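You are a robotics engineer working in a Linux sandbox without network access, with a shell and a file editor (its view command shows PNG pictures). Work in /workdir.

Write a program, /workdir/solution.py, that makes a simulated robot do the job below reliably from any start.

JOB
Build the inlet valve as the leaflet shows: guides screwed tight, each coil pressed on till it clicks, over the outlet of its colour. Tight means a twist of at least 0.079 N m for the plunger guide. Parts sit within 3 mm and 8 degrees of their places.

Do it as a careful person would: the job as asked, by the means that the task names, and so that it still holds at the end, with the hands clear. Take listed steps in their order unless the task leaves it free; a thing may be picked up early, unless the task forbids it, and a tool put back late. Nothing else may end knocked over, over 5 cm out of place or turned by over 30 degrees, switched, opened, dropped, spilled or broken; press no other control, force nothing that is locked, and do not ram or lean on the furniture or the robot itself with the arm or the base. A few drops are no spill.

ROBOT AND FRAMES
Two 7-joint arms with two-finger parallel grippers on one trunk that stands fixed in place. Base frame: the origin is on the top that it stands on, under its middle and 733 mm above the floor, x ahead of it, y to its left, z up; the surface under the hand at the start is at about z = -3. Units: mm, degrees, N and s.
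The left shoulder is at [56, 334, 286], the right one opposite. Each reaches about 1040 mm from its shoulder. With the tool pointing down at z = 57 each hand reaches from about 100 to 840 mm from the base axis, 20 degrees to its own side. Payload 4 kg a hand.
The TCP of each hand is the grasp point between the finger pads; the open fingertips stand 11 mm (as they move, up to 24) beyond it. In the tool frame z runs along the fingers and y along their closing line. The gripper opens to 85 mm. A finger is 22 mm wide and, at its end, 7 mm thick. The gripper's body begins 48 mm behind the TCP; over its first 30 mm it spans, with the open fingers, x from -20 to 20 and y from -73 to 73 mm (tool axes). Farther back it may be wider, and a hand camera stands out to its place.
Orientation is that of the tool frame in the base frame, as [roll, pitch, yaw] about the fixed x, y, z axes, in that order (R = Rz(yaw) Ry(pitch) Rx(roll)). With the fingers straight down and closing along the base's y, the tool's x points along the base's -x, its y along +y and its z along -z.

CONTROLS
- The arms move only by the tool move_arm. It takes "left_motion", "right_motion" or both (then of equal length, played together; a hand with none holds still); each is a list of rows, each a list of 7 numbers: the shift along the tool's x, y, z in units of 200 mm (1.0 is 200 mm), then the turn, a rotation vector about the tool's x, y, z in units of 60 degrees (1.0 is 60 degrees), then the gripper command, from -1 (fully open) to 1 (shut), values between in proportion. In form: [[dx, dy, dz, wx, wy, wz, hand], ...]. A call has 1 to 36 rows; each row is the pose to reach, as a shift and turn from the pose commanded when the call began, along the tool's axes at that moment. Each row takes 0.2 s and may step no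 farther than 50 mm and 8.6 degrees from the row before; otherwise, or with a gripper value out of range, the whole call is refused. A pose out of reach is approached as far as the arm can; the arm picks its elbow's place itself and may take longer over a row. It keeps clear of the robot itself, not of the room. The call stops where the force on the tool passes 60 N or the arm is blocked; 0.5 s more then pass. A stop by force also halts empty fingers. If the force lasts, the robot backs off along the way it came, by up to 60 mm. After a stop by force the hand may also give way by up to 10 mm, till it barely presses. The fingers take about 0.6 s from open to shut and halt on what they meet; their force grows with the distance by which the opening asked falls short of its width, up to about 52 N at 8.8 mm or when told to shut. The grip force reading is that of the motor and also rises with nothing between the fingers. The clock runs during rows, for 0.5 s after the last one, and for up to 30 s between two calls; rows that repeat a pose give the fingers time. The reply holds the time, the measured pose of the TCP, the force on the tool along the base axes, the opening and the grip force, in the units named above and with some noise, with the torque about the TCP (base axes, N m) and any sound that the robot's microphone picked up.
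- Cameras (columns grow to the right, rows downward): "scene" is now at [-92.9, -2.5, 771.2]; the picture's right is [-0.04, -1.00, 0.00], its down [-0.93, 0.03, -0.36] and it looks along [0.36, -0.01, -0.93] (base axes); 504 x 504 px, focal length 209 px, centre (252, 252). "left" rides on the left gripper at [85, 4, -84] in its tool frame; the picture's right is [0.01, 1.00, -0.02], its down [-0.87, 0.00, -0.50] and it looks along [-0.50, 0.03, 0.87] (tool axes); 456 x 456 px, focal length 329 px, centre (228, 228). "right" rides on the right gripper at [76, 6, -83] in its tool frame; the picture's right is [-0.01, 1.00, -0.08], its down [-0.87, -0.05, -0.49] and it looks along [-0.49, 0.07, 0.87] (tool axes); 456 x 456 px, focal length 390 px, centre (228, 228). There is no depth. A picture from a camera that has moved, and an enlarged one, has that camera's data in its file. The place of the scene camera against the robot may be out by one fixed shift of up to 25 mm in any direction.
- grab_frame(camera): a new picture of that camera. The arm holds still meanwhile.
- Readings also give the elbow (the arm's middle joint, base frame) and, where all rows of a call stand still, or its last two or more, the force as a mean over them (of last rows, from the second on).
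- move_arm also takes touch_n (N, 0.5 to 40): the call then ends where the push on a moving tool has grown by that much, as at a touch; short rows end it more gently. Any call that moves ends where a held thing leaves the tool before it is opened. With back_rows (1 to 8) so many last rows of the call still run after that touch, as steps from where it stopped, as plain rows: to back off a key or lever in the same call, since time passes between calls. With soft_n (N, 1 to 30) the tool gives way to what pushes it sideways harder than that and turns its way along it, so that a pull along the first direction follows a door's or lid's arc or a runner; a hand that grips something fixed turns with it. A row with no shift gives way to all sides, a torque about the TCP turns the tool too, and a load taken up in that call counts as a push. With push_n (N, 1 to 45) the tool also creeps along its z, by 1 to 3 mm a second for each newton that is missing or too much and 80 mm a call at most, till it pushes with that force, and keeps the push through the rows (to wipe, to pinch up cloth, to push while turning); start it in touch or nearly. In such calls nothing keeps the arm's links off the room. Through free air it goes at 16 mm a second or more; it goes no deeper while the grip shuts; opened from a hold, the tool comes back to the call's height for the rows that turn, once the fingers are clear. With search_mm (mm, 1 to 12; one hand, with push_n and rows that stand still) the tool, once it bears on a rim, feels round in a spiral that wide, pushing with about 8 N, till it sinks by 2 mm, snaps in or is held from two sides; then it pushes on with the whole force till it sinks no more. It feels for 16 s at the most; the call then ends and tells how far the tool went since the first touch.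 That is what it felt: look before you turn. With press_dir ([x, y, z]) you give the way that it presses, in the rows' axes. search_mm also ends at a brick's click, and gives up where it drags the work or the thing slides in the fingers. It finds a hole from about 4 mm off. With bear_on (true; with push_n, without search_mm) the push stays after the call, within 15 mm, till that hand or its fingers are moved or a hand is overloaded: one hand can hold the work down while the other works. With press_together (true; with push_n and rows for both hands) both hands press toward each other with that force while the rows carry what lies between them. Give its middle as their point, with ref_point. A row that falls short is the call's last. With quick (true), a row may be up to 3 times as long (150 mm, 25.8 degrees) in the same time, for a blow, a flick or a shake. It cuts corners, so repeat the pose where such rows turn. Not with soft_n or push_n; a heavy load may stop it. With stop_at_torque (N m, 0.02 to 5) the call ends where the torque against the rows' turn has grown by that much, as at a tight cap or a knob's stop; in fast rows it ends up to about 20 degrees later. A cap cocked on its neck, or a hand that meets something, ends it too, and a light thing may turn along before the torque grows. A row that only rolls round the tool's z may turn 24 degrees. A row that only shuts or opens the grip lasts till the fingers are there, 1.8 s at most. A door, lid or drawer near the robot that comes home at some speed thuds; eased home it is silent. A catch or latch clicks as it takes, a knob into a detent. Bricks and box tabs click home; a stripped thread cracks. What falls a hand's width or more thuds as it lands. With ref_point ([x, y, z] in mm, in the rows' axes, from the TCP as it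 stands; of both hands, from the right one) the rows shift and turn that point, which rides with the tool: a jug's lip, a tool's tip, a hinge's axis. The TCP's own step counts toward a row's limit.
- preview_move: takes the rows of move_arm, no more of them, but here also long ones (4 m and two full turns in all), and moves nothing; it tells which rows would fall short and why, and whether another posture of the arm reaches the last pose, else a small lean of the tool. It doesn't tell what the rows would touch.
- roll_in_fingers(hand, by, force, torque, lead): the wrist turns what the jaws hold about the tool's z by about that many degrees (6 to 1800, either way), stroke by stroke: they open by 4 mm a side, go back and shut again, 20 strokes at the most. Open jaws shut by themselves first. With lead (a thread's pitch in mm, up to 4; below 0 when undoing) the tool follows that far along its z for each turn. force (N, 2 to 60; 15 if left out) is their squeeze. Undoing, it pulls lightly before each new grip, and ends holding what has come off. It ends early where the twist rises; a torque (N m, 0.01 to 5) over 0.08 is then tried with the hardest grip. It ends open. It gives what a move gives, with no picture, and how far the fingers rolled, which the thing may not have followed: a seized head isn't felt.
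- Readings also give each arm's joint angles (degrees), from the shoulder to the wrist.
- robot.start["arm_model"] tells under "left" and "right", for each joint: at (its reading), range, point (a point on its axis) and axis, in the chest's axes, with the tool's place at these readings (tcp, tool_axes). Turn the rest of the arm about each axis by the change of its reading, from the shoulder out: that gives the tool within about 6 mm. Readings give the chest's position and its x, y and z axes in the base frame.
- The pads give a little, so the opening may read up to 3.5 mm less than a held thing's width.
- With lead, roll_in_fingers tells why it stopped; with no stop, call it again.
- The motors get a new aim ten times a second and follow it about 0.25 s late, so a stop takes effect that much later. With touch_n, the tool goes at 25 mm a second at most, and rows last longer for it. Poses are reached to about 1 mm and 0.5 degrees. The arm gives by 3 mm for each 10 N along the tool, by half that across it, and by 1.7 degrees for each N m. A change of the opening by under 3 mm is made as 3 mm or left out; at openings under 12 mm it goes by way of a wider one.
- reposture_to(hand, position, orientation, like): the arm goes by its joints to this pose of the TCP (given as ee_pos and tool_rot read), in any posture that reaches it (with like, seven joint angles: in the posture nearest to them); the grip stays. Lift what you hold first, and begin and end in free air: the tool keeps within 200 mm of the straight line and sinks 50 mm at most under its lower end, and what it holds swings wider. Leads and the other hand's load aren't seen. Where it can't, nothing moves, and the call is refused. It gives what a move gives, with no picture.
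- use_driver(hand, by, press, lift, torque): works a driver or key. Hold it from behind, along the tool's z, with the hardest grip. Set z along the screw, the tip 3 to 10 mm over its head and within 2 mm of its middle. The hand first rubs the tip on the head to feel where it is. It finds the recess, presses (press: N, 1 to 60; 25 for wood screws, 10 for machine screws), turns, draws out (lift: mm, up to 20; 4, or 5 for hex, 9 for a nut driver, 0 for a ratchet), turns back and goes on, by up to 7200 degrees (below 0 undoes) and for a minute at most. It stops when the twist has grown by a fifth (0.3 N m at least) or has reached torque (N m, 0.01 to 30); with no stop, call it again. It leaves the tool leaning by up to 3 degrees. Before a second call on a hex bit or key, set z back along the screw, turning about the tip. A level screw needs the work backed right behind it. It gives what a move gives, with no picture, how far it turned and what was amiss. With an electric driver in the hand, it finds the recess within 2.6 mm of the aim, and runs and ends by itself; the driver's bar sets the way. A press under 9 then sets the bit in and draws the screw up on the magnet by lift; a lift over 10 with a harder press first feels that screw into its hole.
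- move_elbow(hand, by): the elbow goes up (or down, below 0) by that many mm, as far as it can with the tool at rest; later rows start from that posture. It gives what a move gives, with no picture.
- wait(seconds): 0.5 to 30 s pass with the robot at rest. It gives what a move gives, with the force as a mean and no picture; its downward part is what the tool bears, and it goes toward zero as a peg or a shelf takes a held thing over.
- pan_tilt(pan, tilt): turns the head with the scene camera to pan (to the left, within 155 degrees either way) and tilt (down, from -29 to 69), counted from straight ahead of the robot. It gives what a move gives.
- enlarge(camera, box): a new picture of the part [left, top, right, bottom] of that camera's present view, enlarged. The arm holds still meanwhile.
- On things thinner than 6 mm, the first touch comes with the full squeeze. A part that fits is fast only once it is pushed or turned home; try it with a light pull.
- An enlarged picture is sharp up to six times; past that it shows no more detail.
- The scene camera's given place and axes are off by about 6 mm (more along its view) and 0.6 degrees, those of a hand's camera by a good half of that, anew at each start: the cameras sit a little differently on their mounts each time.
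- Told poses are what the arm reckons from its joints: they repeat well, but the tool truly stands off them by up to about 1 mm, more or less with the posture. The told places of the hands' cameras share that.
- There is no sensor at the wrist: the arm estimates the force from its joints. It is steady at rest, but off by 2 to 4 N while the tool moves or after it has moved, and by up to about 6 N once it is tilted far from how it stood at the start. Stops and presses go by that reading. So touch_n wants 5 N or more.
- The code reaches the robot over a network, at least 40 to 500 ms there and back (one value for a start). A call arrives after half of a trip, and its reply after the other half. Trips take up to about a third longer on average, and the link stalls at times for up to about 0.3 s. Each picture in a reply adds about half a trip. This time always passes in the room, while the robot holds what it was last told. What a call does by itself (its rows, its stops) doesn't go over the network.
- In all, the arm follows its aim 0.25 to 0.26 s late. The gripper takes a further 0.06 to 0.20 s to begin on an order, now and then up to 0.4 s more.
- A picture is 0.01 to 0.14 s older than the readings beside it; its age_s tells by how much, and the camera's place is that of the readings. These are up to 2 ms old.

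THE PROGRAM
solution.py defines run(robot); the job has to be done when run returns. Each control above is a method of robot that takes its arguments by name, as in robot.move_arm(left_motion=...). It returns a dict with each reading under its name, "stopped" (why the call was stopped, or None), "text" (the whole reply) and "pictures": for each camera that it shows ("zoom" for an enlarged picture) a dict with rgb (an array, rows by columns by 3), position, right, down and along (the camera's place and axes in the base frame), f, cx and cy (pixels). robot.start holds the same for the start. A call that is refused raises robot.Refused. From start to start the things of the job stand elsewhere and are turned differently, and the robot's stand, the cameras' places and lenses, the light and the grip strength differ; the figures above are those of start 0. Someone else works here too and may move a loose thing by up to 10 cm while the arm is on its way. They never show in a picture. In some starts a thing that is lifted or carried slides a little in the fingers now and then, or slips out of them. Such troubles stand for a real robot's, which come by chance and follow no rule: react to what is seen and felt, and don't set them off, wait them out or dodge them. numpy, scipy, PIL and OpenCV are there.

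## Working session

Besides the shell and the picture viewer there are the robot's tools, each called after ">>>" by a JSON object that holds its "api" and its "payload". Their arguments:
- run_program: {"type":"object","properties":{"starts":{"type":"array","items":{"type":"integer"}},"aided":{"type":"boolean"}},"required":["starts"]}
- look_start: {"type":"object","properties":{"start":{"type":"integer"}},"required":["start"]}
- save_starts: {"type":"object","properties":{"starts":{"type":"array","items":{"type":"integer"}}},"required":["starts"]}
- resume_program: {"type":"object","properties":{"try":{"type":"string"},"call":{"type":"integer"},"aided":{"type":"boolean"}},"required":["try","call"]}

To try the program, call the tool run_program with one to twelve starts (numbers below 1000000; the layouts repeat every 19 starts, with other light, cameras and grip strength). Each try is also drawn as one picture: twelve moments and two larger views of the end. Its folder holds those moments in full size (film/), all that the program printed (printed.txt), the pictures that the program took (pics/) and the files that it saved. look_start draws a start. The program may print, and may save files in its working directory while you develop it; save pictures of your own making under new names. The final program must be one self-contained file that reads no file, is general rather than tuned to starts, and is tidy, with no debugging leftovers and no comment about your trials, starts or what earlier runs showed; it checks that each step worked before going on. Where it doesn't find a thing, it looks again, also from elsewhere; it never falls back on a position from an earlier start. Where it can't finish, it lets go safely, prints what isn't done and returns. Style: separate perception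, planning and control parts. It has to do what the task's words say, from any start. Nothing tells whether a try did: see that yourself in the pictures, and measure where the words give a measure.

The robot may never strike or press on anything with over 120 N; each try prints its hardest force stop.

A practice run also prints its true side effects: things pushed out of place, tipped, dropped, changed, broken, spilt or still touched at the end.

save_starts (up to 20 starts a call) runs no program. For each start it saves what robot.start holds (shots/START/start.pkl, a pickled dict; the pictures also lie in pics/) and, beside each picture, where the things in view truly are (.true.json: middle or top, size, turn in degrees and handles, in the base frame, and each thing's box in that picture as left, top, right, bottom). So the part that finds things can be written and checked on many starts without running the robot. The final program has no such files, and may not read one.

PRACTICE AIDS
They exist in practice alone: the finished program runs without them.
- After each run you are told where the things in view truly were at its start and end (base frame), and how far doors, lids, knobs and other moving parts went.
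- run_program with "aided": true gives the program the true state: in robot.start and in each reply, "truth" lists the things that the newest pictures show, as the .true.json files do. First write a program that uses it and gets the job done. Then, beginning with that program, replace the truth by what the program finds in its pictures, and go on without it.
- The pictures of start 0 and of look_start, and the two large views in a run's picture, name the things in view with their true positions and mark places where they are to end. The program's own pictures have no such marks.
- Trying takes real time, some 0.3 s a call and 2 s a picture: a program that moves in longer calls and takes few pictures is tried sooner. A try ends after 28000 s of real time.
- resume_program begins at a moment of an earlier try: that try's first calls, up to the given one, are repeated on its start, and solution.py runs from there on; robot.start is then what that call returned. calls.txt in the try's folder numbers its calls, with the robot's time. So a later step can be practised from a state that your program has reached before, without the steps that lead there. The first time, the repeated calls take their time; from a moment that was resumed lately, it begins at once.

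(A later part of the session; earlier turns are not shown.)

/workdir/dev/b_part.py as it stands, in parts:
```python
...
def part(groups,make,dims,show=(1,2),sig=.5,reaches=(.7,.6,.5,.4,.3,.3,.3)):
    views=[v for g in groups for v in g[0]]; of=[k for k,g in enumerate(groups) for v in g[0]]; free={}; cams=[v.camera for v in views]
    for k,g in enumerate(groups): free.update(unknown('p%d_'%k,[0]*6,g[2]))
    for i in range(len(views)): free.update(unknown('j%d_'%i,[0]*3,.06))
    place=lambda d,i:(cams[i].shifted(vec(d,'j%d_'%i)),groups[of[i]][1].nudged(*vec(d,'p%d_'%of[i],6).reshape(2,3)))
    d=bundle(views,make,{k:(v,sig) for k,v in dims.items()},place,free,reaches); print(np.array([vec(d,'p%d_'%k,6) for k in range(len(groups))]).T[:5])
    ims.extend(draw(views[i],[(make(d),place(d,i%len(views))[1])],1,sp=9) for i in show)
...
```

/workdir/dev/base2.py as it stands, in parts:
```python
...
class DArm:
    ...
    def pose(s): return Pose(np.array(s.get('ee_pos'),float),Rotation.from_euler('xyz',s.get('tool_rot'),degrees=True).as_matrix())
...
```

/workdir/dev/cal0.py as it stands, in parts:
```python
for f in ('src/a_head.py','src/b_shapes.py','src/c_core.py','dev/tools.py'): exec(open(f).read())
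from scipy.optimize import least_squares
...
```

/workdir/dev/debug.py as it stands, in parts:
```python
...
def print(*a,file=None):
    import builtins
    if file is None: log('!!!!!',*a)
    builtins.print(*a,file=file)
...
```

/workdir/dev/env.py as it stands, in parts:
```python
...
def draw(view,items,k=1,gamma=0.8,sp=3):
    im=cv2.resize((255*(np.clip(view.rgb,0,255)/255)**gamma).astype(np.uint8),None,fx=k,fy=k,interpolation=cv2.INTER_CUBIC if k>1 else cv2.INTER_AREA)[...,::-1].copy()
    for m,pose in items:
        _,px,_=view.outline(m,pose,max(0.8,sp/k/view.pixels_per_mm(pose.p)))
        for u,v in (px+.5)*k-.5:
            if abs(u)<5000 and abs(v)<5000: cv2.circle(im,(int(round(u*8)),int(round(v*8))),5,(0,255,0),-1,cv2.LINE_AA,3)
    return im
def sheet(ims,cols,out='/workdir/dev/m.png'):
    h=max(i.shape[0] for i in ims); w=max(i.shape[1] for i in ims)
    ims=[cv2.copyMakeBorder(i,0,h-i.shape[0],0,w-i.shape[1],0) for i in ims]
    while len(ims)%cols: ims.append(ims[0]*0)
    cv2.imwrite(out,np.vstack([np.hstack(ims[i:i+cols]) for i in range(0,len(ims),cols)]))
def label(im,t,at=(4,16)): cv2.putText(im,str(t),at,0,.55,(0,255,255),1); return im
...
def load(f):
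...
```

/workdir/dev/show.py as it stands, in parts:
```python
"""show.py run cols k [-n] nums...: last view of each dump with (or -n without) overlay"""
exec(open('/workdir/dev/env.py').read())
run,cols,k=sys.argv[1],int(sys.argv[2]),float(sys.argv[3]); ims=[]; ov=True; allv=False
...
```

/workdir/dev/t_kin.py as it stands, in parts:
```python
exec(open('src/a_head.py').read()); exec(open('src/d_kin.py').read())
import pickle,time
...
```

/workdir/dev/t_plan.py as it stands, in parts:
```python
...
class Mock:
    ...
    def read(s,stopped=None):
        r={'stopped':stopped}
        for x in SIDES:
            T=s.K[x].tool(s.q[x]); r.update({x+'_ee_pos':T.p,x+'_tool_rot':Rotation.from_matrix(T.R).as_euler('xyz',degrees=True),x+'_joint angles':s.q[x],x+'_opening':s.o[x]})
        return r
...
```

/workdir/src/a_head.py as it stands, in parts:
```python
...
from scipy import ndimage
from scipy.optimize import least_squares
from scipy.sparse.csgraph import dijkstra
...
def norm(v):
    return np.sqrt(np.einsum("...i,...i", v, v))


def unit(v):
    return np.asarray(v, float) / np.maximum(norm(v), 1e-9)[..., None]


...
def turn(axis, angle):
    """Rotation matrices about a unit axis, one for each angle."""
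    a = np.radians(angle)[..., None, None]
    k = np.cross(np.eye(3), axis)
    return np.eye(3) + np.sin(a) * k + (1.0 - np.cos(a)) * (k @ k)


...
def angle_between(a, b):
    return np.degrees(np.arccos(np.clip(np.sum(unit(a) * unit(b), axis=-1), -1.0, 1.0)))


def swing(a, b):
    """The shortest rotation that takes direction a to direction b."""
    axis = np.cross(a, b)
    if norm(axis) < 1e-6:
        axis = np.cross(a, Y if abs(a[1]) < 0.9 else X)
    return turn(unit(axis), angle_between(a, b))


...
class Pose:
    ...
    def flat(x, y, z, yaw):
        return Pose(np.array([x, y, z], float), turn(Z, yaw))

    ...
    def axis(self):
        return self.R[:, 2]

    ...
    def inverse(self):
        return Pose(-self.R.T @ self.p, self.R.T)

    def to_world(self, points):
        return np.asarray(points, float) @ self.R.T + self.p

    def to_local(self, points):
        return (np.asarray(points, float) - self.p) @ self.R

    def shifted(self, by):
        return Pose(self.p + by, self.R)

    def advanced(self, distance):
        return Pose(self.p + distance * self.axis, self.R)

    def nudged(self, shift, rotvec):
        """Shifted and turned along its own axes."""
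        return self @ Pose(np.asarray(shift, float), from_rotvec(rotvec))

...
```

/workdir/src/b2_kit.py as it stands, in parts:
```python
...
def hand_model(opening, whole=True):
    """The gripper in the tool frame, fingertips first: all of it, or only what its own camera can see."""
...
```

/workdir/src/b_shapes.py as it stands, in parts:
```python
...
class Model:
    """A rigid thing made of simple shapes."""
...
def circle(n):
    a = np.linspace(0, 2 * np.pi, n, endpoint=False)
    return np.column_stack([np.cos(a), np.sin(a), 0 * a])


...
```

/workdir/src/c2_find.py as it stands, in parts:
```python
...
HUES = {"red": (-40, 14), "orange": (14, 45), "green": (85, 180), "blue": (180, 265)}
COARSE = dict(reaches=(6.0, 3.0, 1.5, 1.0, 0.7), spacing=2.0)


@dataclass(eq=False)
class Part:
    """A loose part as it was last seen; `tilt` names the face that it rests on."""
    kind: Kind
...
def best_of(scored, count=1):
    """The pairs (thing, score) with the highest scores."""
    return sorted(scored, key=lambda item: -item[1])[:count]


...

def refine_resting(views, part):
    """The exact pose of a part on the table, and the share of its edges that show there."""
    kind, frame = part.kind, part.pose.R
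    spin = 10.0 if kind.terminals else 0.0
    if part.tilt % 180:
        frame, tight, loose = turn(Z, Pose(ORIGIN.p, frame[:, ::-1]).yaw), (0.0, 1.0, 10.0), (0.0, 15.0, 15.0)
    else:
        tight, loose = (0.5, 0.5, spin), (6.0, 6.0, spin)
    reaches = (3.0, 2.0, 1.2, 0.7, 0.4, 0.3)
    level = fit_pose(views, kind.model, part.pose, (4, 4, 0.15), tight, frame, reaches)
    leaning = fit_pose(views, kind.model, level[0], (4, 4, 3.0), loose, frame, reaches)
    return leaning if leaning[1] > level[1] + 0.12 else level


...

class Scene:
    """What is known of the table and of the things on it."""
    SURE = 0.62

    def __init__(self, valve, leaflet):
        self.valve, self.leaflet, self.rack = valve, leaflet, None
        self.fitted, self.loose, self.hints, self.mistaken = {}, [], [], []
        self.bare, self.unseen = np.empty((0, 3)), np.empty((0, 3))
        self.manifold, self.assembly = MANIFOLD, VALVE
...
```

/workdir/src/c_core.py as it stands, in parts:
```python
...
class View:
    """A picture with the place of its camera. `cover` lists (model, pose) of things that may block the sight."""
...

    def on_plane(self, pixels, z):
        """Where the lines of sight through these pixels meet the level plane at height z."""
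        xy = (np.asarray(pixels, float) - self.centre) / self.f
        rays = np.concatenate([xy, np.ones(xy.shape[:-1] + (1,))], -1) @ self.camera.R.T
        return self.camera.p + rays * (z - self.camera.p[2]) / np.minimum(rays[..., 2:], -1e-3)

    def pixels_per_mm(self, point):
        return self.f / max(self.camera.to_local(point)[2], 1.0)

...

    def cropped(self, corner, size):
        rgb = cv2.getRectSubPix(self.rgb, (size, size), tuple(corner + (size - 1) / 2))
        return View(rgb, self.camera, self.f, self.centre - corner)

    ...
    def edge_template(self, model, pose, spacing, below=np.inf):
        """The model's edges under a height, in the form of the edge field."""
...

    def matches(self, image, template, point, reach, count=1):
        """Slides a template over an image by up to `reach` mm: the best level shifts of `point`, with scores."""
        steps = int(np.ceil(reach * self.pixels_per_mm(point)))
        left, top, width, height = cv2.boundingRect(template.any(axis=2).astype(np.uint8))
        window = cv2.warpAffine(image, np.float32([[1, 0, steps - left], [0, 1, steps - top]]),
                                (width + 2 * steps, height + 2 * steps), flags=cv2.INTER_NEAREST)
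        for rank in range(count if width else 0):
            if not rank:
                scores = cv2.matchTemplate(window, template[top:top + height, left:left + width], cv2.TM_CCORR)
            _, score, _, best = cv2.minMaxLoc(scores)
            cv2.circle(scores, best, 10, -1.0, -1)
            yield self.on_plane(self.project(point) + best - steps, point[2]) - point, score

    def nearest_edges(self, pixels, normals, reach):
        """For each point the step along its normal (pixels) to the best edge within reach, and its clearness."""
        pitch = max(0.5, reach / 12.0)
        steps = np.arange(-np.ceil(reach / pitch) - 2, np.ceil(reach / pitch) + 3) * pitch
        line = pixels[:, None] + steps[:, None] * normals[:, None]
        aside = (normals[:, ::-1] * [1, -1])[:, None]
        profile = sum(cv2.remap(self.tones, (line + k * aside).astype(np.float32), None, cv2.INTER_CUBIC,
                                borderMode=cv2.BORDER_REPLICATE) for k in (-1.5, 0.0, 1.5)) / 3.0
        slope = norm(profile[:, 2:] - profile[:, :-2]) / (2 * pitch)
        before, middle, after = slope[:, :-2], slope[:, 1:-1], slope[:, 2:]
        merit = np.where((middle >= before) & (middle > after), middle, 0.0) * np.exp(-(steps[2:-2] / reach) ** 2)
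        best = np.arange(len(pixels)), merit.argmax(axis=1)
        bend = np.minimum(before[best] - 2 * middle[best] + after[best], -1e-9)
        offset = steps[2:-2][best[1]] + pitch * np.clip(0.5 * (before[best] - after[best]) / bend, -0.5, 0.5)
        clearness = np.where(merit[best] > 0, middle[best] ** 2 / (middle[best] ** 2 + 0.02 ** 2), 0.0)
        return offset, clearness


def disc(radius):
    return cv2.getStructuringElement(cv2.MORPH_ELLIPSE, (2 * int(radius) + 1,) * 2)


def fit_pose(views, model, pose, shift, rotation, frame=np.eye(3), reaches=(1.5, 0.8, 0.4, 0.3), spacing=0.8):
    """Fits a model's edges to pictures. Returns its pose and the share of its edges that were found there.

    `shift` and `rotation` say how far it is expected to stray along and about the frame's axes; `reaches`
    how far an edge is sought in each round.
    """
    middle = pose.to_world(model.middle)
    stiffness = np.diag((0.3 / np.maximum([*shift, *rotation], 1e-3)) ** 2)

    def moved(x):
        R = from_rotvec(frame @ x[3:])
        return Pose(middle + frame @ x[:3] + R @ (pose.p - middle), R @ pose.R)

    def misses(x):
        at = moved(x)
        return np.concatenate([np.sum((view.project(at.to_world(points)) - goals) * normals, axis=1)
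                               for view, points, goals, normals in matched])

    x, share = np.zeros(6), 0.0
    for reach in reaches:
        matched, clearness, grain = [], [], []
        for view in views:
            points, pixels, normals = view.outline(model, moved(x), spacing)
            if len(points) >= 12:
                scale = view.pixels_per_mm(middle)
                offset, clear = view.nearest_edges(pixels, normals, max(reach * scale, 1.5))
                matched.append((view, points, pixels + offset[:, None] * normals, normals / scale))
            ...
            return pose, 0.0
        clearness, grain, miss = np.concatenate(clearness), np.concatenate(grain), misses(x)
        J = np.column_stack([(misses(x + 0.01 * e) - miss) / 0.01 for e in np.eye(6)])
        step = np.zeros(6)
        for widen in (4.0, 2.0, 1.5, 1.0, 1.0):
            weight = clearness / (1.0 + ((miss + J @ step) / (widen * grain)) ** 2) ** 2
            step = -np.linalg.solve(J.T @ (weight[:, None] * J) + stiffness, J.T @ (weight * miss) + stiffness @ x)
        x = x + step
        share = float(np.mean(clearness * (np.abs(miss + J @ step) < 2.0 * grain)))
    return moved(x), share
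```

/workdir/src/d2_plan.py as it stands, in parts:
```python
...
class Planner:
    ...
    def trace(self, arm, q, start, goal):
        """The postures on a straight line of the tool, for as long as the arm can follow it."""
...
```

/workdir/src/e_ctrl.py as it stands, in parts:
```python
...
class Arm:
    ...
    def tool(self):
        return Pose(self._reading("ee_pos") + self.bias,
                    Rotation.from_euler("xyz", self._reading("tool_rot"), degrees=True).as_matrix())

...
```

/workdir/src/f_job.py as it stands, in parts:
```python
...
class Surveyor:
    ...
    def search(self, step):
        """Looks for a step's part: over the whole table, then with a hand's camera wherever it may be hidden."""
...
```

```bash
cd /workdir && cp -r src old/src_v3 && python3 - <<'E'
import re
p='src/c_core.py'; s=open(p).read()
i=s.index('def fit_pose(')
s=s[:i]+'''def weakest_share(normals, found):
    """The share of some edge points that were found, for the direction across them in which it is least."""
    spread = normals.T @ normals
    return float(eigvalsh(normals.T @ (found[:, None] * normals), spread + 0.01 * np.trace(spread) * np.eye(2))[0])


'''+s[i:]
s=s.replace('''        share = float(np.mean(clearness * (np.abs(miss + J @ step) < 2.0 * grain)))
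    return moved(x), share
''','''    normals = [match[-1] for match in matched]
    found = np.split(clearness * (np.abs(miss + J @ step) < 2.0 * grain), np.cumsum([len(n) for n in normals]))
    return moved(x), min(map(weakest_share, normals, found))
''').replace("x, share = np.zeros(6), 0.0","x = np.zeros(6)").replace("Returns its pose and the share of its edges that were found there.","Returns its pose and the share of its edges found in the worst of them.")
open(p,'w').write(s)
p='src/a_head.py'; s=open(p).read()
s=s.replace("from scipy.optimize","from scipy.linalg import eigvalsh\nfrom scipy.optimize"); open(p,'w').write(s)
E
cat > /tmp/t1.py <<'E'
exec(open('/workdir/dev/env.py').read())
import re
def seated(views,kind,home):
    spin=5.0 if kind.terminals else 0.0
    starts=[home.nudged(0*X,lean) for lean in [0*X,*(4*circle(4)),*(12*circle(6))]]
    return best_of(fit_pose(views,kind.model,s,(1,1,0.01),(1.5,1.5,spin),reaches=(1.5,1.0,0.6,0.4)) for s in starts)[0]
for st in (0,1,2):
    log=open(f'/workdir/runs/025_start{st}/log.txt').read()
    m=re.search(r'CAL left.*valve \[(.*?)\] (\S+)',log); valve=Pose.flat(*map(float,m[1].split()),float(m[2]))
    print('near',[round(fit_pose(d['views'],VALVE,d['items'][0][1],(1,1,1),(.5,.5,.5),reaches=(0.6,.4),spacing=1.5)[1],2) for d in map(load,sorted(glob.glob(f'/workdir/runs/025_start{st}/*near.pkl')))])
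    for f in sorted(glob.glob(f'/workdir/runs/025_start{st}/*seat.pkl')):
        d=load(f); kind=[k for k in KINDS if k.model is d['items'][0][0]][0]; home=d['guess']; place=valve.to_local(home.p)*(1,1,0); v=d['views'][-1]; out=[]
        i=KINDS.index(kind)
        for j in ([i,i+1] if i<3 else [i]):
            k=KINDS[j]
            v.cover=v.cover[:1]+[(Model(*MANIFOLD.shapes,*[s.moved(place+b.home*Z) for b in (KINDS[:j] if j<4 else ()) for s in b.model.shapes]),valve)]
            h=valve@Pose(place+k.home*Z); t=time.time(); p,s=seated([v],k,h)
            out.append('%s %.2f top %.1f tilt %.1f'%(k.name[0],s,norm(p.advanced(k.length).p-h.advanced(k.length).p),angle_between(p.axis,Z)))
        print(st,f[-13:-9],' | '.join(out))
E
python3 /tmp/t1.py
```

```text
near [0.89, 0.8, 0.81, 0.83, 0.79, 0.75, 0.83, 0.78, 0.76, 0.73, 0.75, 0.72, 0.75, 0.76]
0 d020 d 0.81 top 2.9 tilt 12.9 | p 0.37 top 5.1 tilt 11.8
0 d025 d 0.88 top 0.5 tilt 0.7 | p 0.35 top 1.5 tilt 5.2
0 d030 d 0.86 top 0.8 tilt 1.2 | p 0.41 top 6.2 tilt 12.4
0 d035 d 0.86 top 0.4 tilt 0.7 | p 0.37 top 1.8 tilt 3.8
0 d040 p 0.90 top 1.1 tilt 0.3 | g 0.45 top 9.0 tilt 11.8
0 d045 p 0.89 top 0.7 tilt 0.6 | g 0.44 top 10.0 tilt 12.2
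0 d050 p 0.42 top 5.5 tilt 12.5 | g 0.40 top 9.0 tilt 11.6
0 d051 p 0.50 top 5.1 tilt 11.8 | g 0.55 top 10.5 tilt 12.1
0 d052 p 0.55 top 5.4 tilt 12.5 | g 0.44 top 9.2 tilt 12.0
0 d057 p 0.89 top 0.4 tilt 2.4 | g 0.46 top 10.3 tilt 13.6
0 d062 p 0.91 top 0.5 tilt 0.1 | g 0.51 top 9.8 tilt 12.7
0 d068 g 0.75 top 0.3 tilt 0.1 | c 0.27 top 5.3 tilt 11.4
0 d074 g 0.82 top 0.3 tilt 0.1 | c 0.38 top 1.6 tilt 6.2
0 d080 g 0.76 top 0.2 tilt 0.2 | c 0.30 top 0.2 tilt 0.1
0 d085 c 0.85 top 0.2 tilt 1.6
0 d090 c 0.81 top 0.5 tilt 1.7
0 d095 c 0.85 top 0.5 tilt 0.9
0 d204 s 0.96 top 0.6 tilt 0.5
near [0.84, 0.83, 0.88, 0.84, 0.79, 0.78, 0.82, 0.81, 0.85, 0.79, 0.82, 0.77, 0.77, 0.82]
1 d030 d 0.91 top 1.0 tilt 0.7 | p 0.48 top 5.1 tilt 12.3
1 d035 d 0.92 top 0.6 tilt 0.5 | p 0.48 top 4.3 tilt 13.0
1 d040 d 0.87 top 0.3 tilt 0.3 | p 0.48 top 4.3 tilt 12.3
1 d045 p 0.93 top 1.6 tilt 3.5 | g 0.52 top 9.4 tilt 12.2
1 d050 p 0.78 top 1.1 tilt 2.5 | g 0.47 top 9.4 tilt 12.6
1 d055 p 0.90 top 0.5 tilt 0.2 | g 0.56 top 9.4 tilt 12.3
1 d060 p 0.92 top 0.4 tilt 3.0 | g 0.53 top 10.3 tilt 12.4
1 d068 g 0.82 top 0.1 tilt 0.0 | c 0.27 top 5.9 tilt 10.5
1 d074 g 0.81 top 0.4 tilt 0.1 | c 0.46 top 1.3 tilt 4.6
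1 d084 g 0.81 top 0.3 tilt 0.2 | c 0.42 top 0.4 tilt 1.9
1 d089 c 0.80 top 0.5 tilt 1.1
1 d094 c 0.89 top 0.2 tilt 1.4
1 d099 c 0.89 top 0.2 tilt 1.5
1 d110 s 0.94 top 0.5 tilt 0.9
near [0.87, 0.82, 0.83, 0.81, 0.79, 0.72, 0.85, 0.86, 0.75, 0.73, 0.77, 0.78, 0.78, 0.83]
2 d024 d 0.81 top 0.3 tilt 0.8 | p 0.39 top 5.8 tilt 12.6
2 d032 d 0.85 top 0.7 tilt 0.6 | p 0.44 top 5.4 tilt 15.0
2 d033 d 0.41 top 2.3 tilt 12.8 | p 0.18 top 5.1 tilt 11.8
2 d034 d 0.42 top 2.3 tilt 13.7 | p 0.20 top 5.2 tilt 11.8
2 d035 d 0.43 top 1.9 tilt 11.6 | p 0.29 top 5.2 tilt 11.9
2 d043 d 0.91 top 0.8 tilt 0.4 | p 0.44 top 5.3 tilt 12.8
2 d054 d 0.83 top 0.2 tilt 0.6 | p 0.40 top 5.2 tilt 13.6
2 d059 p 0.71 top 0.7 tilt 3.0 | g 0.42 top 10.2 tilt 11.0
2 d064 p 0.74 top 0.6 tilt 2.9 | g 0.45 top 9.2 tilt 11.8
2 d069 p 0.42 top 5.8 tilt 12.8 | g 0.36 top 10.1 tilt 13.5
2 d080 p 0.80 top 1.0 tilt 2.7 | g 0.42 top 9.4 tilt 11.9
2 d095 p 0.71 top 0.5 tilt 0.3 | g 0.41 top 10.1 tilt 11.3
```

```bash
cd /workdir && python3 - <<'E'
p='src/c_core.py'; s=open(p).read()
a=s.index('        profile = sum(cv2.remap'); b=s.index('def disc(')
s=s[:a]+'''        left, profile, right = (cv2.remap(self.tones, (line + k * aside).astype(np.float32), None, cv2.INTER_CUBIC,
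                                          borderMode=cv2.BORDER_REPLICATE) for k in (-1.5, 0.0, 1.5))
        profile = (left + profile + right) / 3.0
        slope = norm(profile[:, 2:] - profile[:, :-2]) / (2 * pitch)
        before, middle, after = slope[:, :-2], slope[:, 1:-1], slope[:, 2:]
        clearness = middle ** 2 / (middle ** 2 + norm(right - left)[:, 2:-2] ** 2 + 0.015 ** 2)
        clearness *= (middle >= before) & (middle > after)
        best = np.arange(len(pixels)), (middle * clearness * np.exp(-(steps[2:-2] / reach) ** 2)).argmax(axis=1)
        bend = np.minimum(before[best] - 2 * middle[best] + after[best], -1e-9)
        offset = steps[2:-2][best[1]] + pitch * np.clip(0.5 * (before[best] - after[best]) / bend, -0.5, 0.5)
        return offset, clearness[best]


'''+s[b:]
open(p,'w').write(s)
E
python3 /tmp/t1.py | awk '/near/{print;next}{printf "%s:%s%s/%s%s  ", $2,$3,$4,$10,$11} END{print ""}'
```

```text
near [0.81, 0.73, 0.74, 0.75, 0.72, 0.68, 0.77, 0.71, 0.68, 0.68, 0.68, 0.66, 0.68, 0.7]
d020:d0.74/p0.20  d025:d0.85/p0.26  d030:d0.81/p0.32  d035:d0.81/p0.32  d040:p0.77/g0.28  d045:p0.79/g0.36  d050:p0.24/g0.29  d051:p0.38/g0.40  d052:p0.33/g0.30  d057:p0.81/g0.25  d062:p0.83/g0.26  d068:g0.64/c0.17  d074:g0.74/c0.24  d080:g0.63/c0.20  d085:c0.73/  d090:c0.73/  d095:c0.72/  d204:s0.90/  near [0.76, 0.76, 0.79, 0.77, 0.72, 0.72, 0.73, 0.74, 0.75, 0.71, 0.75, 0.69, 0.68, 0.73]
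d030:d0.85/p0.24  d035:d0.84/p0.25  d040:d0.81/p0.26  d045:p0.81/g0.36  d050:p0.65/g0.34  d055:p0.75/g0.34  d060:p0.83/g0.38  d068:g0.69/c0.20  d074:g0.65/c0.28  d084:g0.66/c0.25  d089:c0.69/  d094:c0.76/  d099:c0.77/  d110:s0.86/  near [0.8, 0.73, 0.75, 0.74, 0.72, 0.66, 0.77, 0.79, 0.69, 0.66, 0.71, 0.72, 0.72, 0.75]
d024:d0.78/p0.24  d032:d0.81/p0.26  d033:d0.39/p0.09  d034:d0.39/p0.12  d035:d0.37/p0.14  d043:d0.88/p0.23  d054:d0.78/p0.24  d059:p0.63/g0.32  d064:p0.72/g0.32  d069:p0.19/g0.25  d080:p0.73/g0.29  d095:p0.66/g0.29  
```

```bash
cd /workdir && python3 - <<'E'
p='src/c2_find.py'; s=open(p).read()
a=s.index('def refine_resting('); b=s.index('class Scene:')
s=s[:a]+'''def best_fit(views, model, starts, *freedom, **details):
    return best_of(fit_pose(views, model, start, *freedom, **details) for start in starts)[0]


def strayed(kind, pose, frame, shifts, turns):
    """A part's pose after each pair of a shift and a turn about its middle, both along the frame's axes."""
    pivot = Pose(pose.to_world(kind.shell.middle), frame)
    return [pivot.nudged(shift, rotvec) @ pivot.inverse() @ pose for shift, rotvec in product(shifts, turns)]


def refine_resting(views, part):
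    """The exact pose of a loose part, and the share of its edges that show there.

    One view does for a part that rests flat; several also tell whether it leans or lies on something.
    """
    kind, frame, spin = part.kind, part.pose.R, 10.0 * bool(part.kind.terminals)
    if part.tilt % 180:
        frame, flat, free = turn(Z, Pose(ORIGIN.p, frame[:, ::-1]).yaw), (0.0, 0.3, 10.0), (spin, 10.0, 10.0)
    else:
        flat, free = (0.1, 0.1, spin), (5.0, 5.0, spin)
    fit = fit_pose(views, kind.model, part.pose, (4, 4, 0), flat, frame, WIDE)
    if fit[1] < CLEAR:
        starts = strayed(kind, part.pose, frame, 3.5 * circle(6), [a * flat[2] * Z for a in {0, -1, 1}])
        fit = best_fit(views, kind.model, [fit[0], *starts], (4, 4, 0), flat, frame, WIDE)
    if len(views) == 1:
        return fit
    sight = unit(views[-1].camera.p - part.middle)
    starts = [fit[0].shifted(rise * sight) for rise in (-8, -4, 0, 4, 8, 12)]
    starts = [fit_pose(views[-1:], kind.model, start, (4, 4, 0), free, frame, WIDE)[0] for start in starts]
    leaning = best_fit(views, kind.model, starts, (4, 4, 4), free, frame, WIDE)
    return leaning if leaning[1] > fit[1] + 0.1 else fit


def refine_held(view, kind, pose, tool):
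    """The exact pose of a part between the fingers, and the share of its edges that show there.

    One view cannot tell how far away the part is, so that is left as it was.
    """
    spin = 1.0 + 3.0 * bool(kind.terminals)
    starts = strayed(kind, pose, tool.R, [-X, 0 * X, X], [0 * Y])
    firm = best_fit([view], kind.model, starts, (0.6, 0.4, 0), (0.3, 0.7, spin), tool.R)
    if firm[1] > CLEAR:
        return firm
    frame = swing(tool.axis, pose.to_world(kind.shell.middle) - view.camera.p) @ tool.R
    starts = strayed(kind, pose, frame, [x * X for x in range(-9, 10, 3)], [a * Y for a in range(-24, 25, 12)])
    slid = best_fit([view], kind.model, starts, (3, 0.4, 0), (0.3, 5.0, spin), frame, WIDE[1:])
    return slid if slid[1] > firm[1] + 0.15 else firm


def refine_seated(views, kind, home):
    """The pose of a part in its place or over it, and the share of its edges that show there.

    It takes two views to tell its height.
    """
    freedom = (1.0, 1.0, 3.0 * (len(views) > 1)), (1.5, 1.5, 5.0 * bool(kind.terminals))
    rises = (0.0, 3.0, 6.0) if len(views) > 1 else (0.0,)
    straight = best_fit(views, kind.model, map(home.advanced, rises), *freedom, reaches=WIDE[1:])
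    if straight[1] > CLEAR or len(views) == 1:
        return straight
    starts = [home.nudged(rise * Z, lean) for rise in (2.0, 6.0) for lean in (*10.0 * circle(6), *22.0 * circle(8))]
    cocked = best_fit(views, kind.model, starts, *freedom, reaches=WIDE)
    return cocked if cocked[1] > straight[1] + 0.1 else straight


'''+s[b:]
s=s.replace("spacing=2.0)\n\n\n@dataclass","spacing=2.0)\nWIDE = (3.0, 2.0, 1.2, 0.7, 0.5, 0.4)\nCLEAR, LIKELY = 0.62, 0.45      # shares of a part's edges that show where it is\n\n\n@dataclass",1)
open(p,'w').write(s)
E
cat > /tmp/t2.py <<'E'
exec(open('/workdir/dev/env.py').read())
for st in (0,1,2):
    out=[]
    for f in sorted(glob.glob(f'/workdir/runs/025_start{st}/*held.pkl')):
        d=load(f); kind=[k for k in KINDS if k.model is d['items'][0][0]][0]; v=d['views'][-1]; g=d['guess']; T=d['tool']
        o=round(2*v.cover[0][0].shapes[0].low[1]); v.cover[0]=(hand_model(o-1,False),v.cover[0][1])
        if len(v.cover)>1 and kind is PLUNGER: v.cover[1]=(Model(*MANIFOLD.shapes,*[DIAPHRAGM.body.moved(s+46*Z) for s in SEATS]),v.cover[1][1])
        p,s=refine_held(v,kind,g,T); m=T.R.T@(p.to_world(kind.shell.middle)-g.to_world(kind.shell.middle))
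        out.append('%s %s%s %.2f (%.1f %.1f %.1f) %.0f'%(f[-12:-9],kind.name[0],'*'*(len(v.cover)>1),s,*m,angle_between(p.axis,g.axis)))
    print(st,' | '.join(out))
    out=[]
    for f in sorted(glob.glob(f'/workdir/runs/025_start{st}/*rest.pkl'))[:26]:
        d=load(f); kind=[k for k in KINDS if k.model is d['items'][0][0]][0]; g=d['guess']
        p,s=refine_resting(d['views'][-1:],Part(kind,'',g,d['tilt'],1))
        out.append('%s %s %.2f %.1f'%(f[-12:-9],kind.name[0],s,norm(p.p-d['items'][0][1].p)))
    print(st,'REST',' | '.join(out))
E
time python3 /tmp/t2.py
```

```text
0 018 d 0.48 (0.3 -0.1 -0.0) 0 | 019 d* 0.58 (-0.3 -0.3 -0.0) 0 | 023 d 0.46 (0.1 0.1 -0.0) 0 | 024 d* 0.54 (-0.3 -0.0 -0.0) 0 | 028 d 0.52 (-0.1 0.2 0.0) 0 | 029 d* 0.56 (0.3 0.4 -0.0) 0 | 033 d 0.53 (-0.2 -0.3 -0.0) 0 | 034 d* 0.56 (-0.1 -0.2 0.0) 0 | 038 p 0.72 (0.4 -0.1 0.0) 0 | 039 p* 0.67 (-0.2 -0.6 -0.0) 0 | 043 p 0.56 (-0.9 -0.5 -0.7) 9 | 044 p* 0.72 (-0.6 -0.5 -0.0) 0 | 048 p 0.57 (1.2 0.5 0.0) 0 | 049 p* 0.46 (4.8 -0.2 3.9) 12 | 055 p 0.69 (0.1 -0.3 0.0) 0 | 056 p* 0.75 (-0.5 -0.3 0.0) 0 | 060 p 0.67 (0.2 -0.2 0.0) 0 | 061 p* 0.46 (-0.7 0.1 0.0) 0 | 065 g 0.73 (0.3 0.6 0.0) 1 | 066 g 0.57 (0.0 -0.2 0.0) 1 | 067 g* 0.51 (0.7 0.2 0.0) 1 | 071 g 0.71 (-0.3 -0.2 0.0) 1 | 072 g 0.67 (0.4 -0.5 0.0) 0 | 073 g* 0.58 (-0.3 0.1 0.0) 0 | 077 g 0.80 (-0.8 0.6 -0.0) 0 | 078 g 0.58 (0.0 -0.1 0.0) 0 | 079 g* 0.52 (0.3 -0.1 0.0) 0 | 083 c 0.67 (1.2 -0.6 0.0) 0 | 084 c* 0.68 (-0.6 0.0 -0.0) 1 | 088 c 0.63 (0.4 -0.2 0.0) 1 | 089 c* 0.63 (0.5 0.3 -0.0) 1 | 093 c 0.64 (0.5 -0.0 0.0) 1 | 094 c* 0.65 (-0.2 -0.2 -0.0) 0 | 202 s 0.76 (0.3 0.4 0.0) 1 | 203 s* 0.79 (-0.5 0.2 -0.0) 0
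0 REST 017 d 0.88 0.0 | 022 d 0.73 0.1 | 027 d 0.89 0.0 | 032 d 0.89 0.0 | 037 p 0.76 0.1 | 042 p 0.31 1.2 | 047 p 0.65 0.1 | 054 p 0.87 0.1 | 059 p 0.87 0.1 | 064 g 0.68 0.3 | 070 g 0.73 0.1 | 076 g 0.77 0.1 | 082 c 0.74 0.6 | 087 c 0.72 0.7 | 092 c 0.71 0.6 | 097 s 0.91 0.2 | 099 s 0.73 0.3 | 101 s 0.91 0.1 | 103 s 0.72 0.2 | 105 s 0.91 0.2 | 107 s 0.73 0.4 | 109 s 0.91 0.3 | 111 s 0.75 0.3 | 113 s 0.91 0.2 | 115 s 0.75 0.3 | 117 s 0.92 0.1
1 028 d 0.53 (-0.3 -0.4 -0.0) 0 | 029 d* 0.52 (0.2 -0.2 -0.0) 0 | 033 d 0.52 (0.0 0.2 0.0) 0 | 034 d* 0.53 (-0.2 0.3 -0.0) 0 | 038 d 0.53 (-0.6 0.3 0.0) 0 | 039 d* 0.52 (0.5 -0.0 -0.0) 0 | 043 p 0.73 (0.1 0.2 -0.0) 0 | 044 p* 0.75 (0.0 -0.2 -0.0) 0 | 048 p 0.58 (1.1 0.6 0.0) 0 | 049 p* 0.72 (-1.2 0.9 -0.9) 1 | 053 p 0.56 (-1.1 0.5 -0.0) 0 | 054 p* 0.49 (0.8 0.4 -0.0) 0 | 058 p 0.60 (0.3 0.3 0.0) 0 | 059 p* 0.56 (0.1 0.1 0.0) 0 | 065 g 0.69 (-0.0 0.8 0.0) 1 | 066 g 0.76 (-0.1 0.4 -0.0) 0 | 067 g* 0.71 (-0.3 -0.4 0.0) 0 | 071 g 0.72 (-0.8 0.7 0.0) 0 | 072 g 0.67 (-2.7 0.2 -0.0) 0 | 073 g* 0.63 (-1.6 0.0 -0.0) 1 | 081 g 0.64 (2.6 1.1 1.4) 2 | 082 g 0.70 (-1.4 0.2 0.0) 2 | 083 g* 0.66 (0.3 -0.1 0.0) 0 | 087 c 0.72 (-0.8 0.5 -0.0) 0 | 088 c* 0.66 (0.2 0.0 0.0) 1 | 092 c 0.68 (-0.2 -0.2 -0.0) 1 | 093 c* 0.68 (0.7 0.1 -0.0) 1 | 097 c 0.66 (-1.0 -0.5 0.0) 0 | 098 c* 0.69 (0.2 0.1 0.0) 0 | 108 s 0.65 (-0.9 0.7 -0.0) 0 | 109 s* 0.73 (0.6 -0.2 -0.0) 0
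1 REST 017 d 0.89 0.0 | 019 d 0.90 0.0 | 021 d 0.90 0.0 | 023 d 0.87 0.0 | 025 d 0.00 0.3 | 027 d 0.87 0.2 | 032 d 0.85 0.0 | 037 d 0.88 0.0 | 042 p 0.83 0.1 | 047 p 0.58 0.1 | 052 p 0.73 0.1 | 057 p 0.73 0.2 | 062 g 0.74 0.1 | 064 g 0.63 0.4 | 070 g 0.66 0.3 | 080 g 0.62 7.2 | 086 c 0.75 0.3 | 091 c 0.74 0.4 | 096 c 0.73 0.4 | 105 s 0.75 0.2 | 107 s 0.82 0.2
2 022 d 0.44 (-0.0 0.3 -0.0) 0 | 023 d* 0.50 (0.5 0.3 -0.0) 0 | 040 d 0.51 (0.5 0.6 0.0) 0 | 041 d 0.44 (-0.1 -0.3 -0.0) 0 | 042 d* 0.50 (0.3 0.3 -0.0) 0 | 052 d 0.52 (-0.2 -0.2 0.0) 0 | 053 d* 0.57 (0.2 -0.0 -0.0) 0 | 057 p 0.68 (-1.5 0.2 -0.0) 0 | 058 p* 0.53 (0.1 -0.3 0.0) 0 | 062 p 0.72 (1.1 0.1 0.7) 4 | 063 p* 0.41 (-1.5 0.1 -0.0) 0 | 067 p 0.43 (1.0 -0.2 0.0) 0 | 068 p* 0.44 (-2.3 -0.1 -1.4) 11 | 078 p 0.65 (-0.8 0.6 -0.0) 1 | 079 p* 0.37 (-0.5 0.1 -0.0) 0 | 093 p 0.48 (-0.5 -0.1 -0.0) 0 | 094 p* 0.51 (1.3 -0.1 0.9) 15
2 REST 017 d 0.90 0.2 | 019 d 0.89 0.0 | 021 d 0.90 0.0 | 026 d 0.89 0.3 | 028 d 0.86 0.0 | 030 d 0.87 0.0 | 037 d 0.81 0.1 | 039 d 0.69 0.1 | 045 d 0.87 0.0 | 047 d 0.89 0.0 | 049 d 0.87 0.0 | 051 d 0.87 0.0 | 056 p 0.70 0.4 | 061 p 0.72 0.1 | 066 p 0.71 0.2 | 071 p 0.24 0.2 | 073 p 0.00 0.1 | 075 p 0.00 0.1 | 077 p 0.83 0.2 | 082 p 0.00 0.1 | 084 p 0.29 8.3 | 086 p 0.81 0.2 | 088 p 0.30 7.7 | 090 p 0.81 0.7 | 092 p 0.78 0.1 | 097 p 0.00 0.2
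real	0m23.323s
user	0m23.357s
sys	0m0.096s
```

```bash
cd /workdir && cat > /tmp/t3.py <<'E'
exec(open('/workdir/dev/env.py').read())
ims=[]
for st,n in ((1,72),(1,73),(1,48),(1,49),(1,53),(0,48),(2,67),(2,79),(2,93),(2,94)):
    d=load(f'/workdir/runs/025_start{st}/d{n:03d}_held'); kind=[k for k in KINDS if k.model is d['items'][0][0]][0]; v=d['views'][-1]; g=d['guess']; T=d['tool']
    o=round(2*v.cover[0][0].shapes[0].low[1]); v.cover[0]=(hand_model(o-1,False),v.cover[0][1])
    if len(v.cover)>1 and kind is PLUNGER: v.cover[1]=(Model(*MANIFOLD.shapes,*[DIAPHRAGM.body.moved(s+46*Z) for s in SEATS]),v.cover[1][1])
    p,s=refine_held(v,kind,g,T); im=draw(v,[(kind.model,p)],1.7 if kind is PLUNGER else 1.15,gamma=.6,sp=9)
    im=im[120:640,240:550] if kind is PLUNGER else im[:520,107:417]
    ims.append(label(im.copy(),'%d/%d %.2f'%(st,n,s)))
sheet(ims,5)
E
python3 /tmp/t3.py; grep -E "d07[123]_held|d04[89]_held|d053" runs/025_start1/log.txt
```

```text
[283 373s/254] held plunger 0.86 d [ 0.76 -0.56 -0.  ] rot [ 0.73 -0.14  0.  ] d048_held
[289 396s/278] held plunger 0.85 d [1.44 0.32 0.08] rot [-0.51  0.73  0.01] d049_held
[312 421s/296] held plunger 0.86 d [-0.86  0.64 -0.03] rot [0.09 0.61 0.  ] d053_held
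[442 650s/485] held guide 0.88 d [-0.96  0.51  0.3 ] rot [-0.    0.61  0.39] d071_held
[465 683s/518] held guide 0.79 d [-2.86  0.06 -0.09] rot [ 1.04 -2.83  0.01] d072_held
[470 692s/527] held guide 0.85 d [-0.64  0.16 -0.14] rot [-0.24  1.14  0.  ] d073_held
```

View /workdir/dev/m.png

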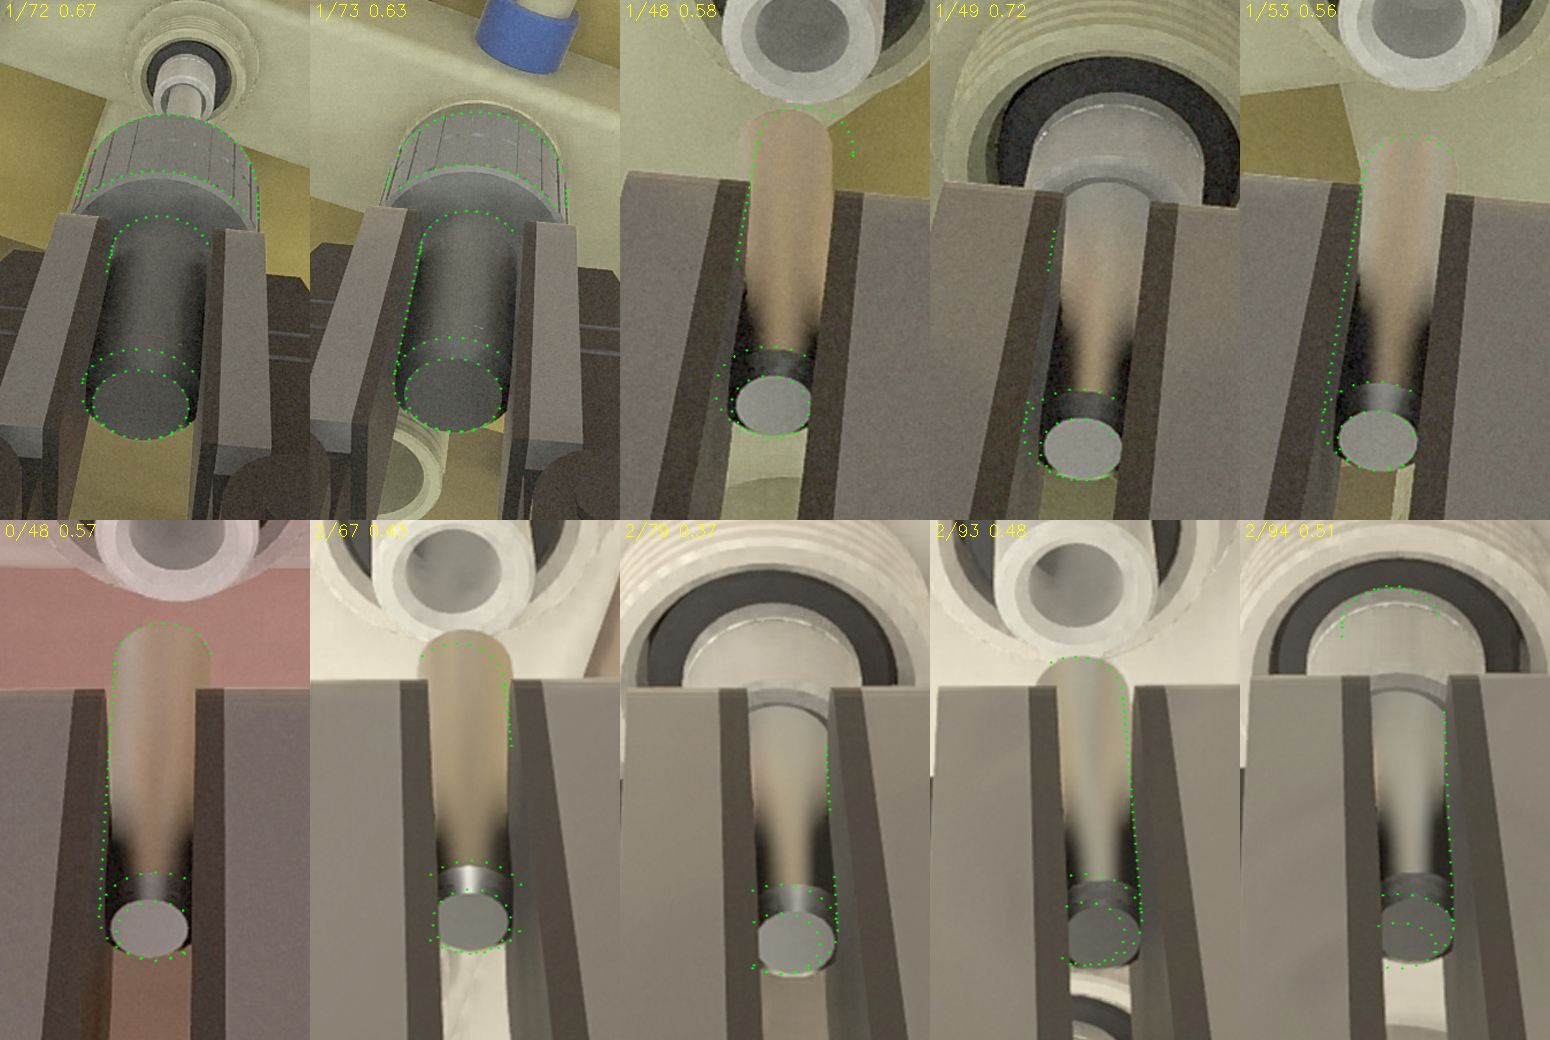

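```bash
cd /workdir && python3 - <<'E'
p='src/c_core.py'; s=open(p).read()
s=s.replace('''    def on_plane(self, pixels, z):
        """Where the lines of sight through these pixels meet the level plane at height z."""''','''    def on_plane(self, pixels, height, up=Z):
        """Where the lines of sight through these pixels meet the plane at a height along `up`."""''')
s=s.replace("rays * (z - self.camera.p[2]) / np.minimum(rays[..., 2:], -1e-3)","rays * (height - self.camera.p @ up) / np.minimum(rays @ up, -1e-3)[..., None]")
s=s.replace("def matches(self, image, template, point, reach, count=1):","def matches(self, image, template, point, reach, count=1, up=Z):")
s=s.replace("+ best - steps, point[2]) - point","+ best - steps, point @ up, up) - point")
s=s.replace('''    def cropped(self''','''    def shrunk(self, size):
        share = size / self.size[0]
        rgb = cv2.resize(self.rgb, (size, size), interpolation=cv2.INTER_AREA)
        return View(rgb, self.camera, share * self.f, share * (self.centre + 0.5) - 0.5, self.cover)

    def cropped(self''')
open(p,'w').write(s)
p='src/c2_find.py'; s=open(p).read()
a=s.index('def best_fit('); b=s.index('class Scene:')
s=s[:a]+'''def best_fit(views, kind, guesses, reach, shift, rotation, frame=np.eye(3), up=Z):
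    """Slides guesses at a part's pose to where they match the last view, and fits the best of them."""
    view, model, slid = views[-1], kind.model, []
    for pose in guesses:
        template, middle = view.edge_template(model, pose, 0.5), pose.to_world(model.middle)
        slid += [(pose.shifted(by), score) for by, score in view.matches(view.edge_field, template, middle, reach, 2, up)]
    fits = [fit_pose(views, model, pose, shift, rotation, frame, (1.0, 0.7, 0.5, 0.4), 0.5) for pose, _ in best_of(slid, 12)]
    return best_of(fits + [(guesses[0], 0.0)])[0]


def strayed(kind, pose, frame, shifts, turns):
    """A part's pose after each pair of a shift and a turn about its middle and along the frame's axes."""
    pivot = Pose(pose.to_world(kind.shell.middle), frame)
    return [(pivot.nudged(ORIGIN.p, rotvec) @ pivot.inverse() @ pose).shifted(by) for by, rotvec in product(shifts, turns)]


def refine_resting(views, kind, pose, reach):
    """The exact pose of a part that is not held, and the share of its edges that show there.

    One view does for a part that rests as expected; several also tell whether it leans or lies higher.
    """
    frame, spin = pose.R, 10.0 * bool(kind.terminals)
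    if abs(pose.axis[2]) < 0.7:
        frame, flat, free = turn(Z, Pose(ORIGIN.p, frame[:, ::-1]).yaw), (0.0, 0.3, 10.0), (spin, 5.0, 10.0)
    else:
        flat, free = (0.3, 0.3, spin), (3.0, 3.0, spin)
    guesses = strayed(kind, pose, frame, [ORIGIN.p], [yaw * Z for yaw in {*(flat[2] * np.linspace(-1.2, 1.2, 9))}])
    level = best_fit(views[-1:], kind, guesses, reach, (2, 2, 0), flat, frame)
    if len(views) == 1:
        return level
    level = fit_pose(views, kind.model, level[0], (2, 2, 0), flat, frame)
    sight = unit(views[-1].camera.p - level[0].to_world(kind.shell.middle))
    guesses = strayed(kind, level[0], frame, [ORIGIN.p], [ORIGIN.p, *5 * circle(6), *11 * circle(12), *18 * circle(18)])
    leaning, _ = best_fit(views[-1:], kind, guesses, reach, (2, 2, 0), free, frame)
    guesses = [leaning.shifted(rise * sight) for rise in range(-8, 15, 2)]
    raised = best_of(fit_pose(views, kind.model, guess, (2, 2, 2), free, frame) for guess in guesses)[0]
    return raised if raised[1] > level[1] + 0.1 else level


def refine_held(view, kind, pose, tool):
    """The exact pose of a part between the fingers, and the share of its edges that show there.

    One view cannot tell how far away the part is, so that is left as it was.
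    """
    spin = 1.0 + 3.0 * bool(kind.terminals)
    firm = best_fit([view], kind, [pose], 1.3, (0.6, 0.4, 0), (0.3, 0.7, spin), tool.R, -tool.axis)
    if firm[1] > CLEAR:
        return firm
    frame = swing(tool.axis, pose.to_world(kind.shell.middle) - view.camera.p) @ tool.R
    guesses = strayed(kind, pose, frame, np.outer(range(-10, 11, 2), frame[:, 0]), np.outer(range(-30, 31, 5), Y))
    slid = best_fit([view], kind, guesses, 1.0, (1, 0.4, 0), (0.3, 3.0, spin), frame, -frame[:, 2])
    return slid if slid[1] > firm[1] + 0.15 else firm


'''+s[b:]
s=s.replace("WIDE = (3.0, 2.0, 1.2, 0.7, 0.5, 0.4)\n","")
open(p,'w').write(s)
E
cat > /tmp/t2.py <<'E'
exec(open('/workdir/dev/env.py').read())
import re
PX=float(sys.argv[1]); NARROW=float(sys.argv[2]); what=sys.argv[3]
def sh(v,p): return v.shrunk(int(min(456,456*PX/v.pixels_per_mm(p))))
for st in (0,1,2):
    out=[]
    for f in sorted(glob.glob(f'/workdir/runs/025_start{st}/*held.pkl')) if 'h' in what else ():
        d=load(f); kind=[k for k in KINDS if k.model is d['items'][0][0]][0]; g=d['guess']; T=d['tool']; v=sh(d['views'][-1],g.p)
        if kind in (COIL,SIEVE) and 'c' not in what: continue
        o=round(2*v.cover[0][0].shapes[0].low[1]); v.cover[0]=(hand_model(o-NARROW,False),v.cover[0][1])
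        if len(v.cover)>1 and kind is PLUNGER: v.cover[1]=(Model(*MANIFOLD.shapes,*[DIAPHRAGM.body.moved(s+46*Z) for s in SEATS]),v.cover[1][1])
        p,s=refine_held(v,kind,g,T); m=T.R.T@(p.to_world(kind.shell.middle)-g.to_world(kind.shell.middle)); a=angle_between(p.axis,g.axis)
        out.append('%s%s%s %.2f'%(f[-11:-9],kind.name[0],'*'*(len(v.cover)>1),s)+(' y%.1f'%T.to_local(p.p)[1] if kind is PLUNGER else '')+(' (%.1f %.1f %.1f) %.0f'%(*m,a) if norm(m)>1 or a>2 else ''))
    if out: print(st,'|'.join(out))
    log=open(f'/workdir/runs/025_start{st}/log.txt').read()
    m=re.search(r'CAL left.*valve \[(.*?)\] (\S+)',log); valve=Pose.flat(*map(float,m[1].split()),float(m[2])); out=[]
    for f in sorted(glob.glob(f'/workdir/runs/025_start{st}/*seat.pkl')) if 's' in what else ():
        d=load(f); kind=[k for k in KINDS if k.model is d['items'][0][0]][0]; home=d['guess']; place=valve.to_local(home.p)*(1,1,0); v=sh(d['views'][-1],home.p); i=KINDS.index(kind); o=''
        for j in ([i,i+1] if i<3 else [i]):
            k=KINDS[j]
            v.cover=v.cover[:1]+[(Model(*MANIFOLD.shapes,*[s.moved(place+b.home*Z) for b in (KINDS[:j] if j<4 else ()) for s in b.model.shapes]),valve)]
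            h=valve@Pose(place+k.home*Z); p,s=refine_resting([v],k,h,2.5); o+='%s%02d'%(k.name[0],100*s)
        out.append(o)
    if out: print(st,' '.join(out))
E
python3 /tmp/t2.py 4.5 2 hs; python3 /tmp/t2.py 3 2 s
```

```text
0 18d 0.39|19d* 0.50|23d 0.31|24d* 0.45|28d 0.45|29d* 0.44|33d 0.45|34d* 0.38|38p 0.66 y0.1|39p* 0.53 y-0.5|43p 0.55 y-0.0 (-0.8 -0.5 -0.7) 9|44p* 0.57 y-0.5|48p 0.63 y0.5 (1.3 0.4 0.0) 1|49p* 0.44 y0.6 (4.3 0.0 3.5) 15|55p 0.57 y-0.4|56p* 0.54 y-0.6|60p 0.53 y0.2|61p* 0.52 y-0.1|65g 0.63|66g 0.53|67g* 0.53|71g 0.65|72g 0.68|73g* 0.59|77g 0.80 (-0.9 0.6 0.0) 0|78g 0.55|79g* 0.49
0 d40p13 d85p17 d77p17 d76p19 p75g18 p71g20 p18g18 p18g24 p19g18 p73g18 p70g19 g63c15 g70c19 g62c21 c67 c66 c69 s88
1 28d 0.39|29d* 0.42|33d 0.47 (-1.0 0.1 -0.8) 8|34d* 0.51|38d 0.44 (0.5 1.2 0.0) 0|39d* 0.30|43p 0.68 y0.1|44p* 0.64 y0.0|48p 0.40 y0.4 (1.3 0.7 -0.0) 0|49p* 0.64 y0.2 (-1.7 1.0 -0.0) 0|53p 0.54 y0.5 (-1.0 0.5 -0.0) 0|54p* 0.46 y0.5|58p 0.65 y0.5|59p* 0.59 y0.0|65g 0.64|66g 0.72|67g* 0.66|71g 0.70 (-0.9 0.7 0.0) 1|72g 0.64 (-2.8 0.2 -0.0) 0|73g* 0.61 (-1.6 -0.2 -0.0) 1|81g 0.59 (3.1 1.3 1.7) 5|82g 0.69 (-1.4 0.2 0.0) 2|83g* 0.66
1 d80p18 d81p18 d73p20 p77g22 p64g22 p68g20 p81g24 g69c14 g65c21 g65c22 c64 c73 c75 s88
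2 22d 0.35|23d* 0.40 (5.2 -0.0 3.4) 10|40d 0.43|41d 0.31|42d* 0.39|52d 0.35|53d* 0.42|57p 0.65 y0.2 (-1.4 0.2 -0.0) 0|58p* 0.60 y0.3|62p 0.63 y-0.3 (1.1 0.2 0.7) 4|63p* 0.52 y0.5 (-1.7 0.8 -0.0) 0|67p 0.55 y0.4 (1.1 0.2 0.7) 3|68p* 0.53 y0.3 (-3.3 0.5 -2.1) 19|78p 0.62 y-0.0|79p* 0.50 y0.6|93p 0.50 y0.2 (-0.8 0.7 0.0) 0|94p* 0.56 y0.4
2 d73p13 d75p24 d28p07 d33p10 d25p04 d82p17 d70p18 p57g17 p64g16 p11g18 p70g22 p55g16
0 d33p12 d66p15 d73p16 d71p15 p61g18 p63g17 p09g16 p19g20 p19g14 p65g17 p63g15 g64c13 g69c16 g58c18 c64 c60 c63 s88
1 d69p13 d65p13 d70p21 p73g17 p54g16 p61g16 p75g20 g70c12 g65c16 g64c18 c58 c68 c69 s78
2 d61p09 d71p23 d24p11 d23p09 d18p04 d75p14 d63p11 p54g14 p59g14 p03g13 p59g18 p48g16
```

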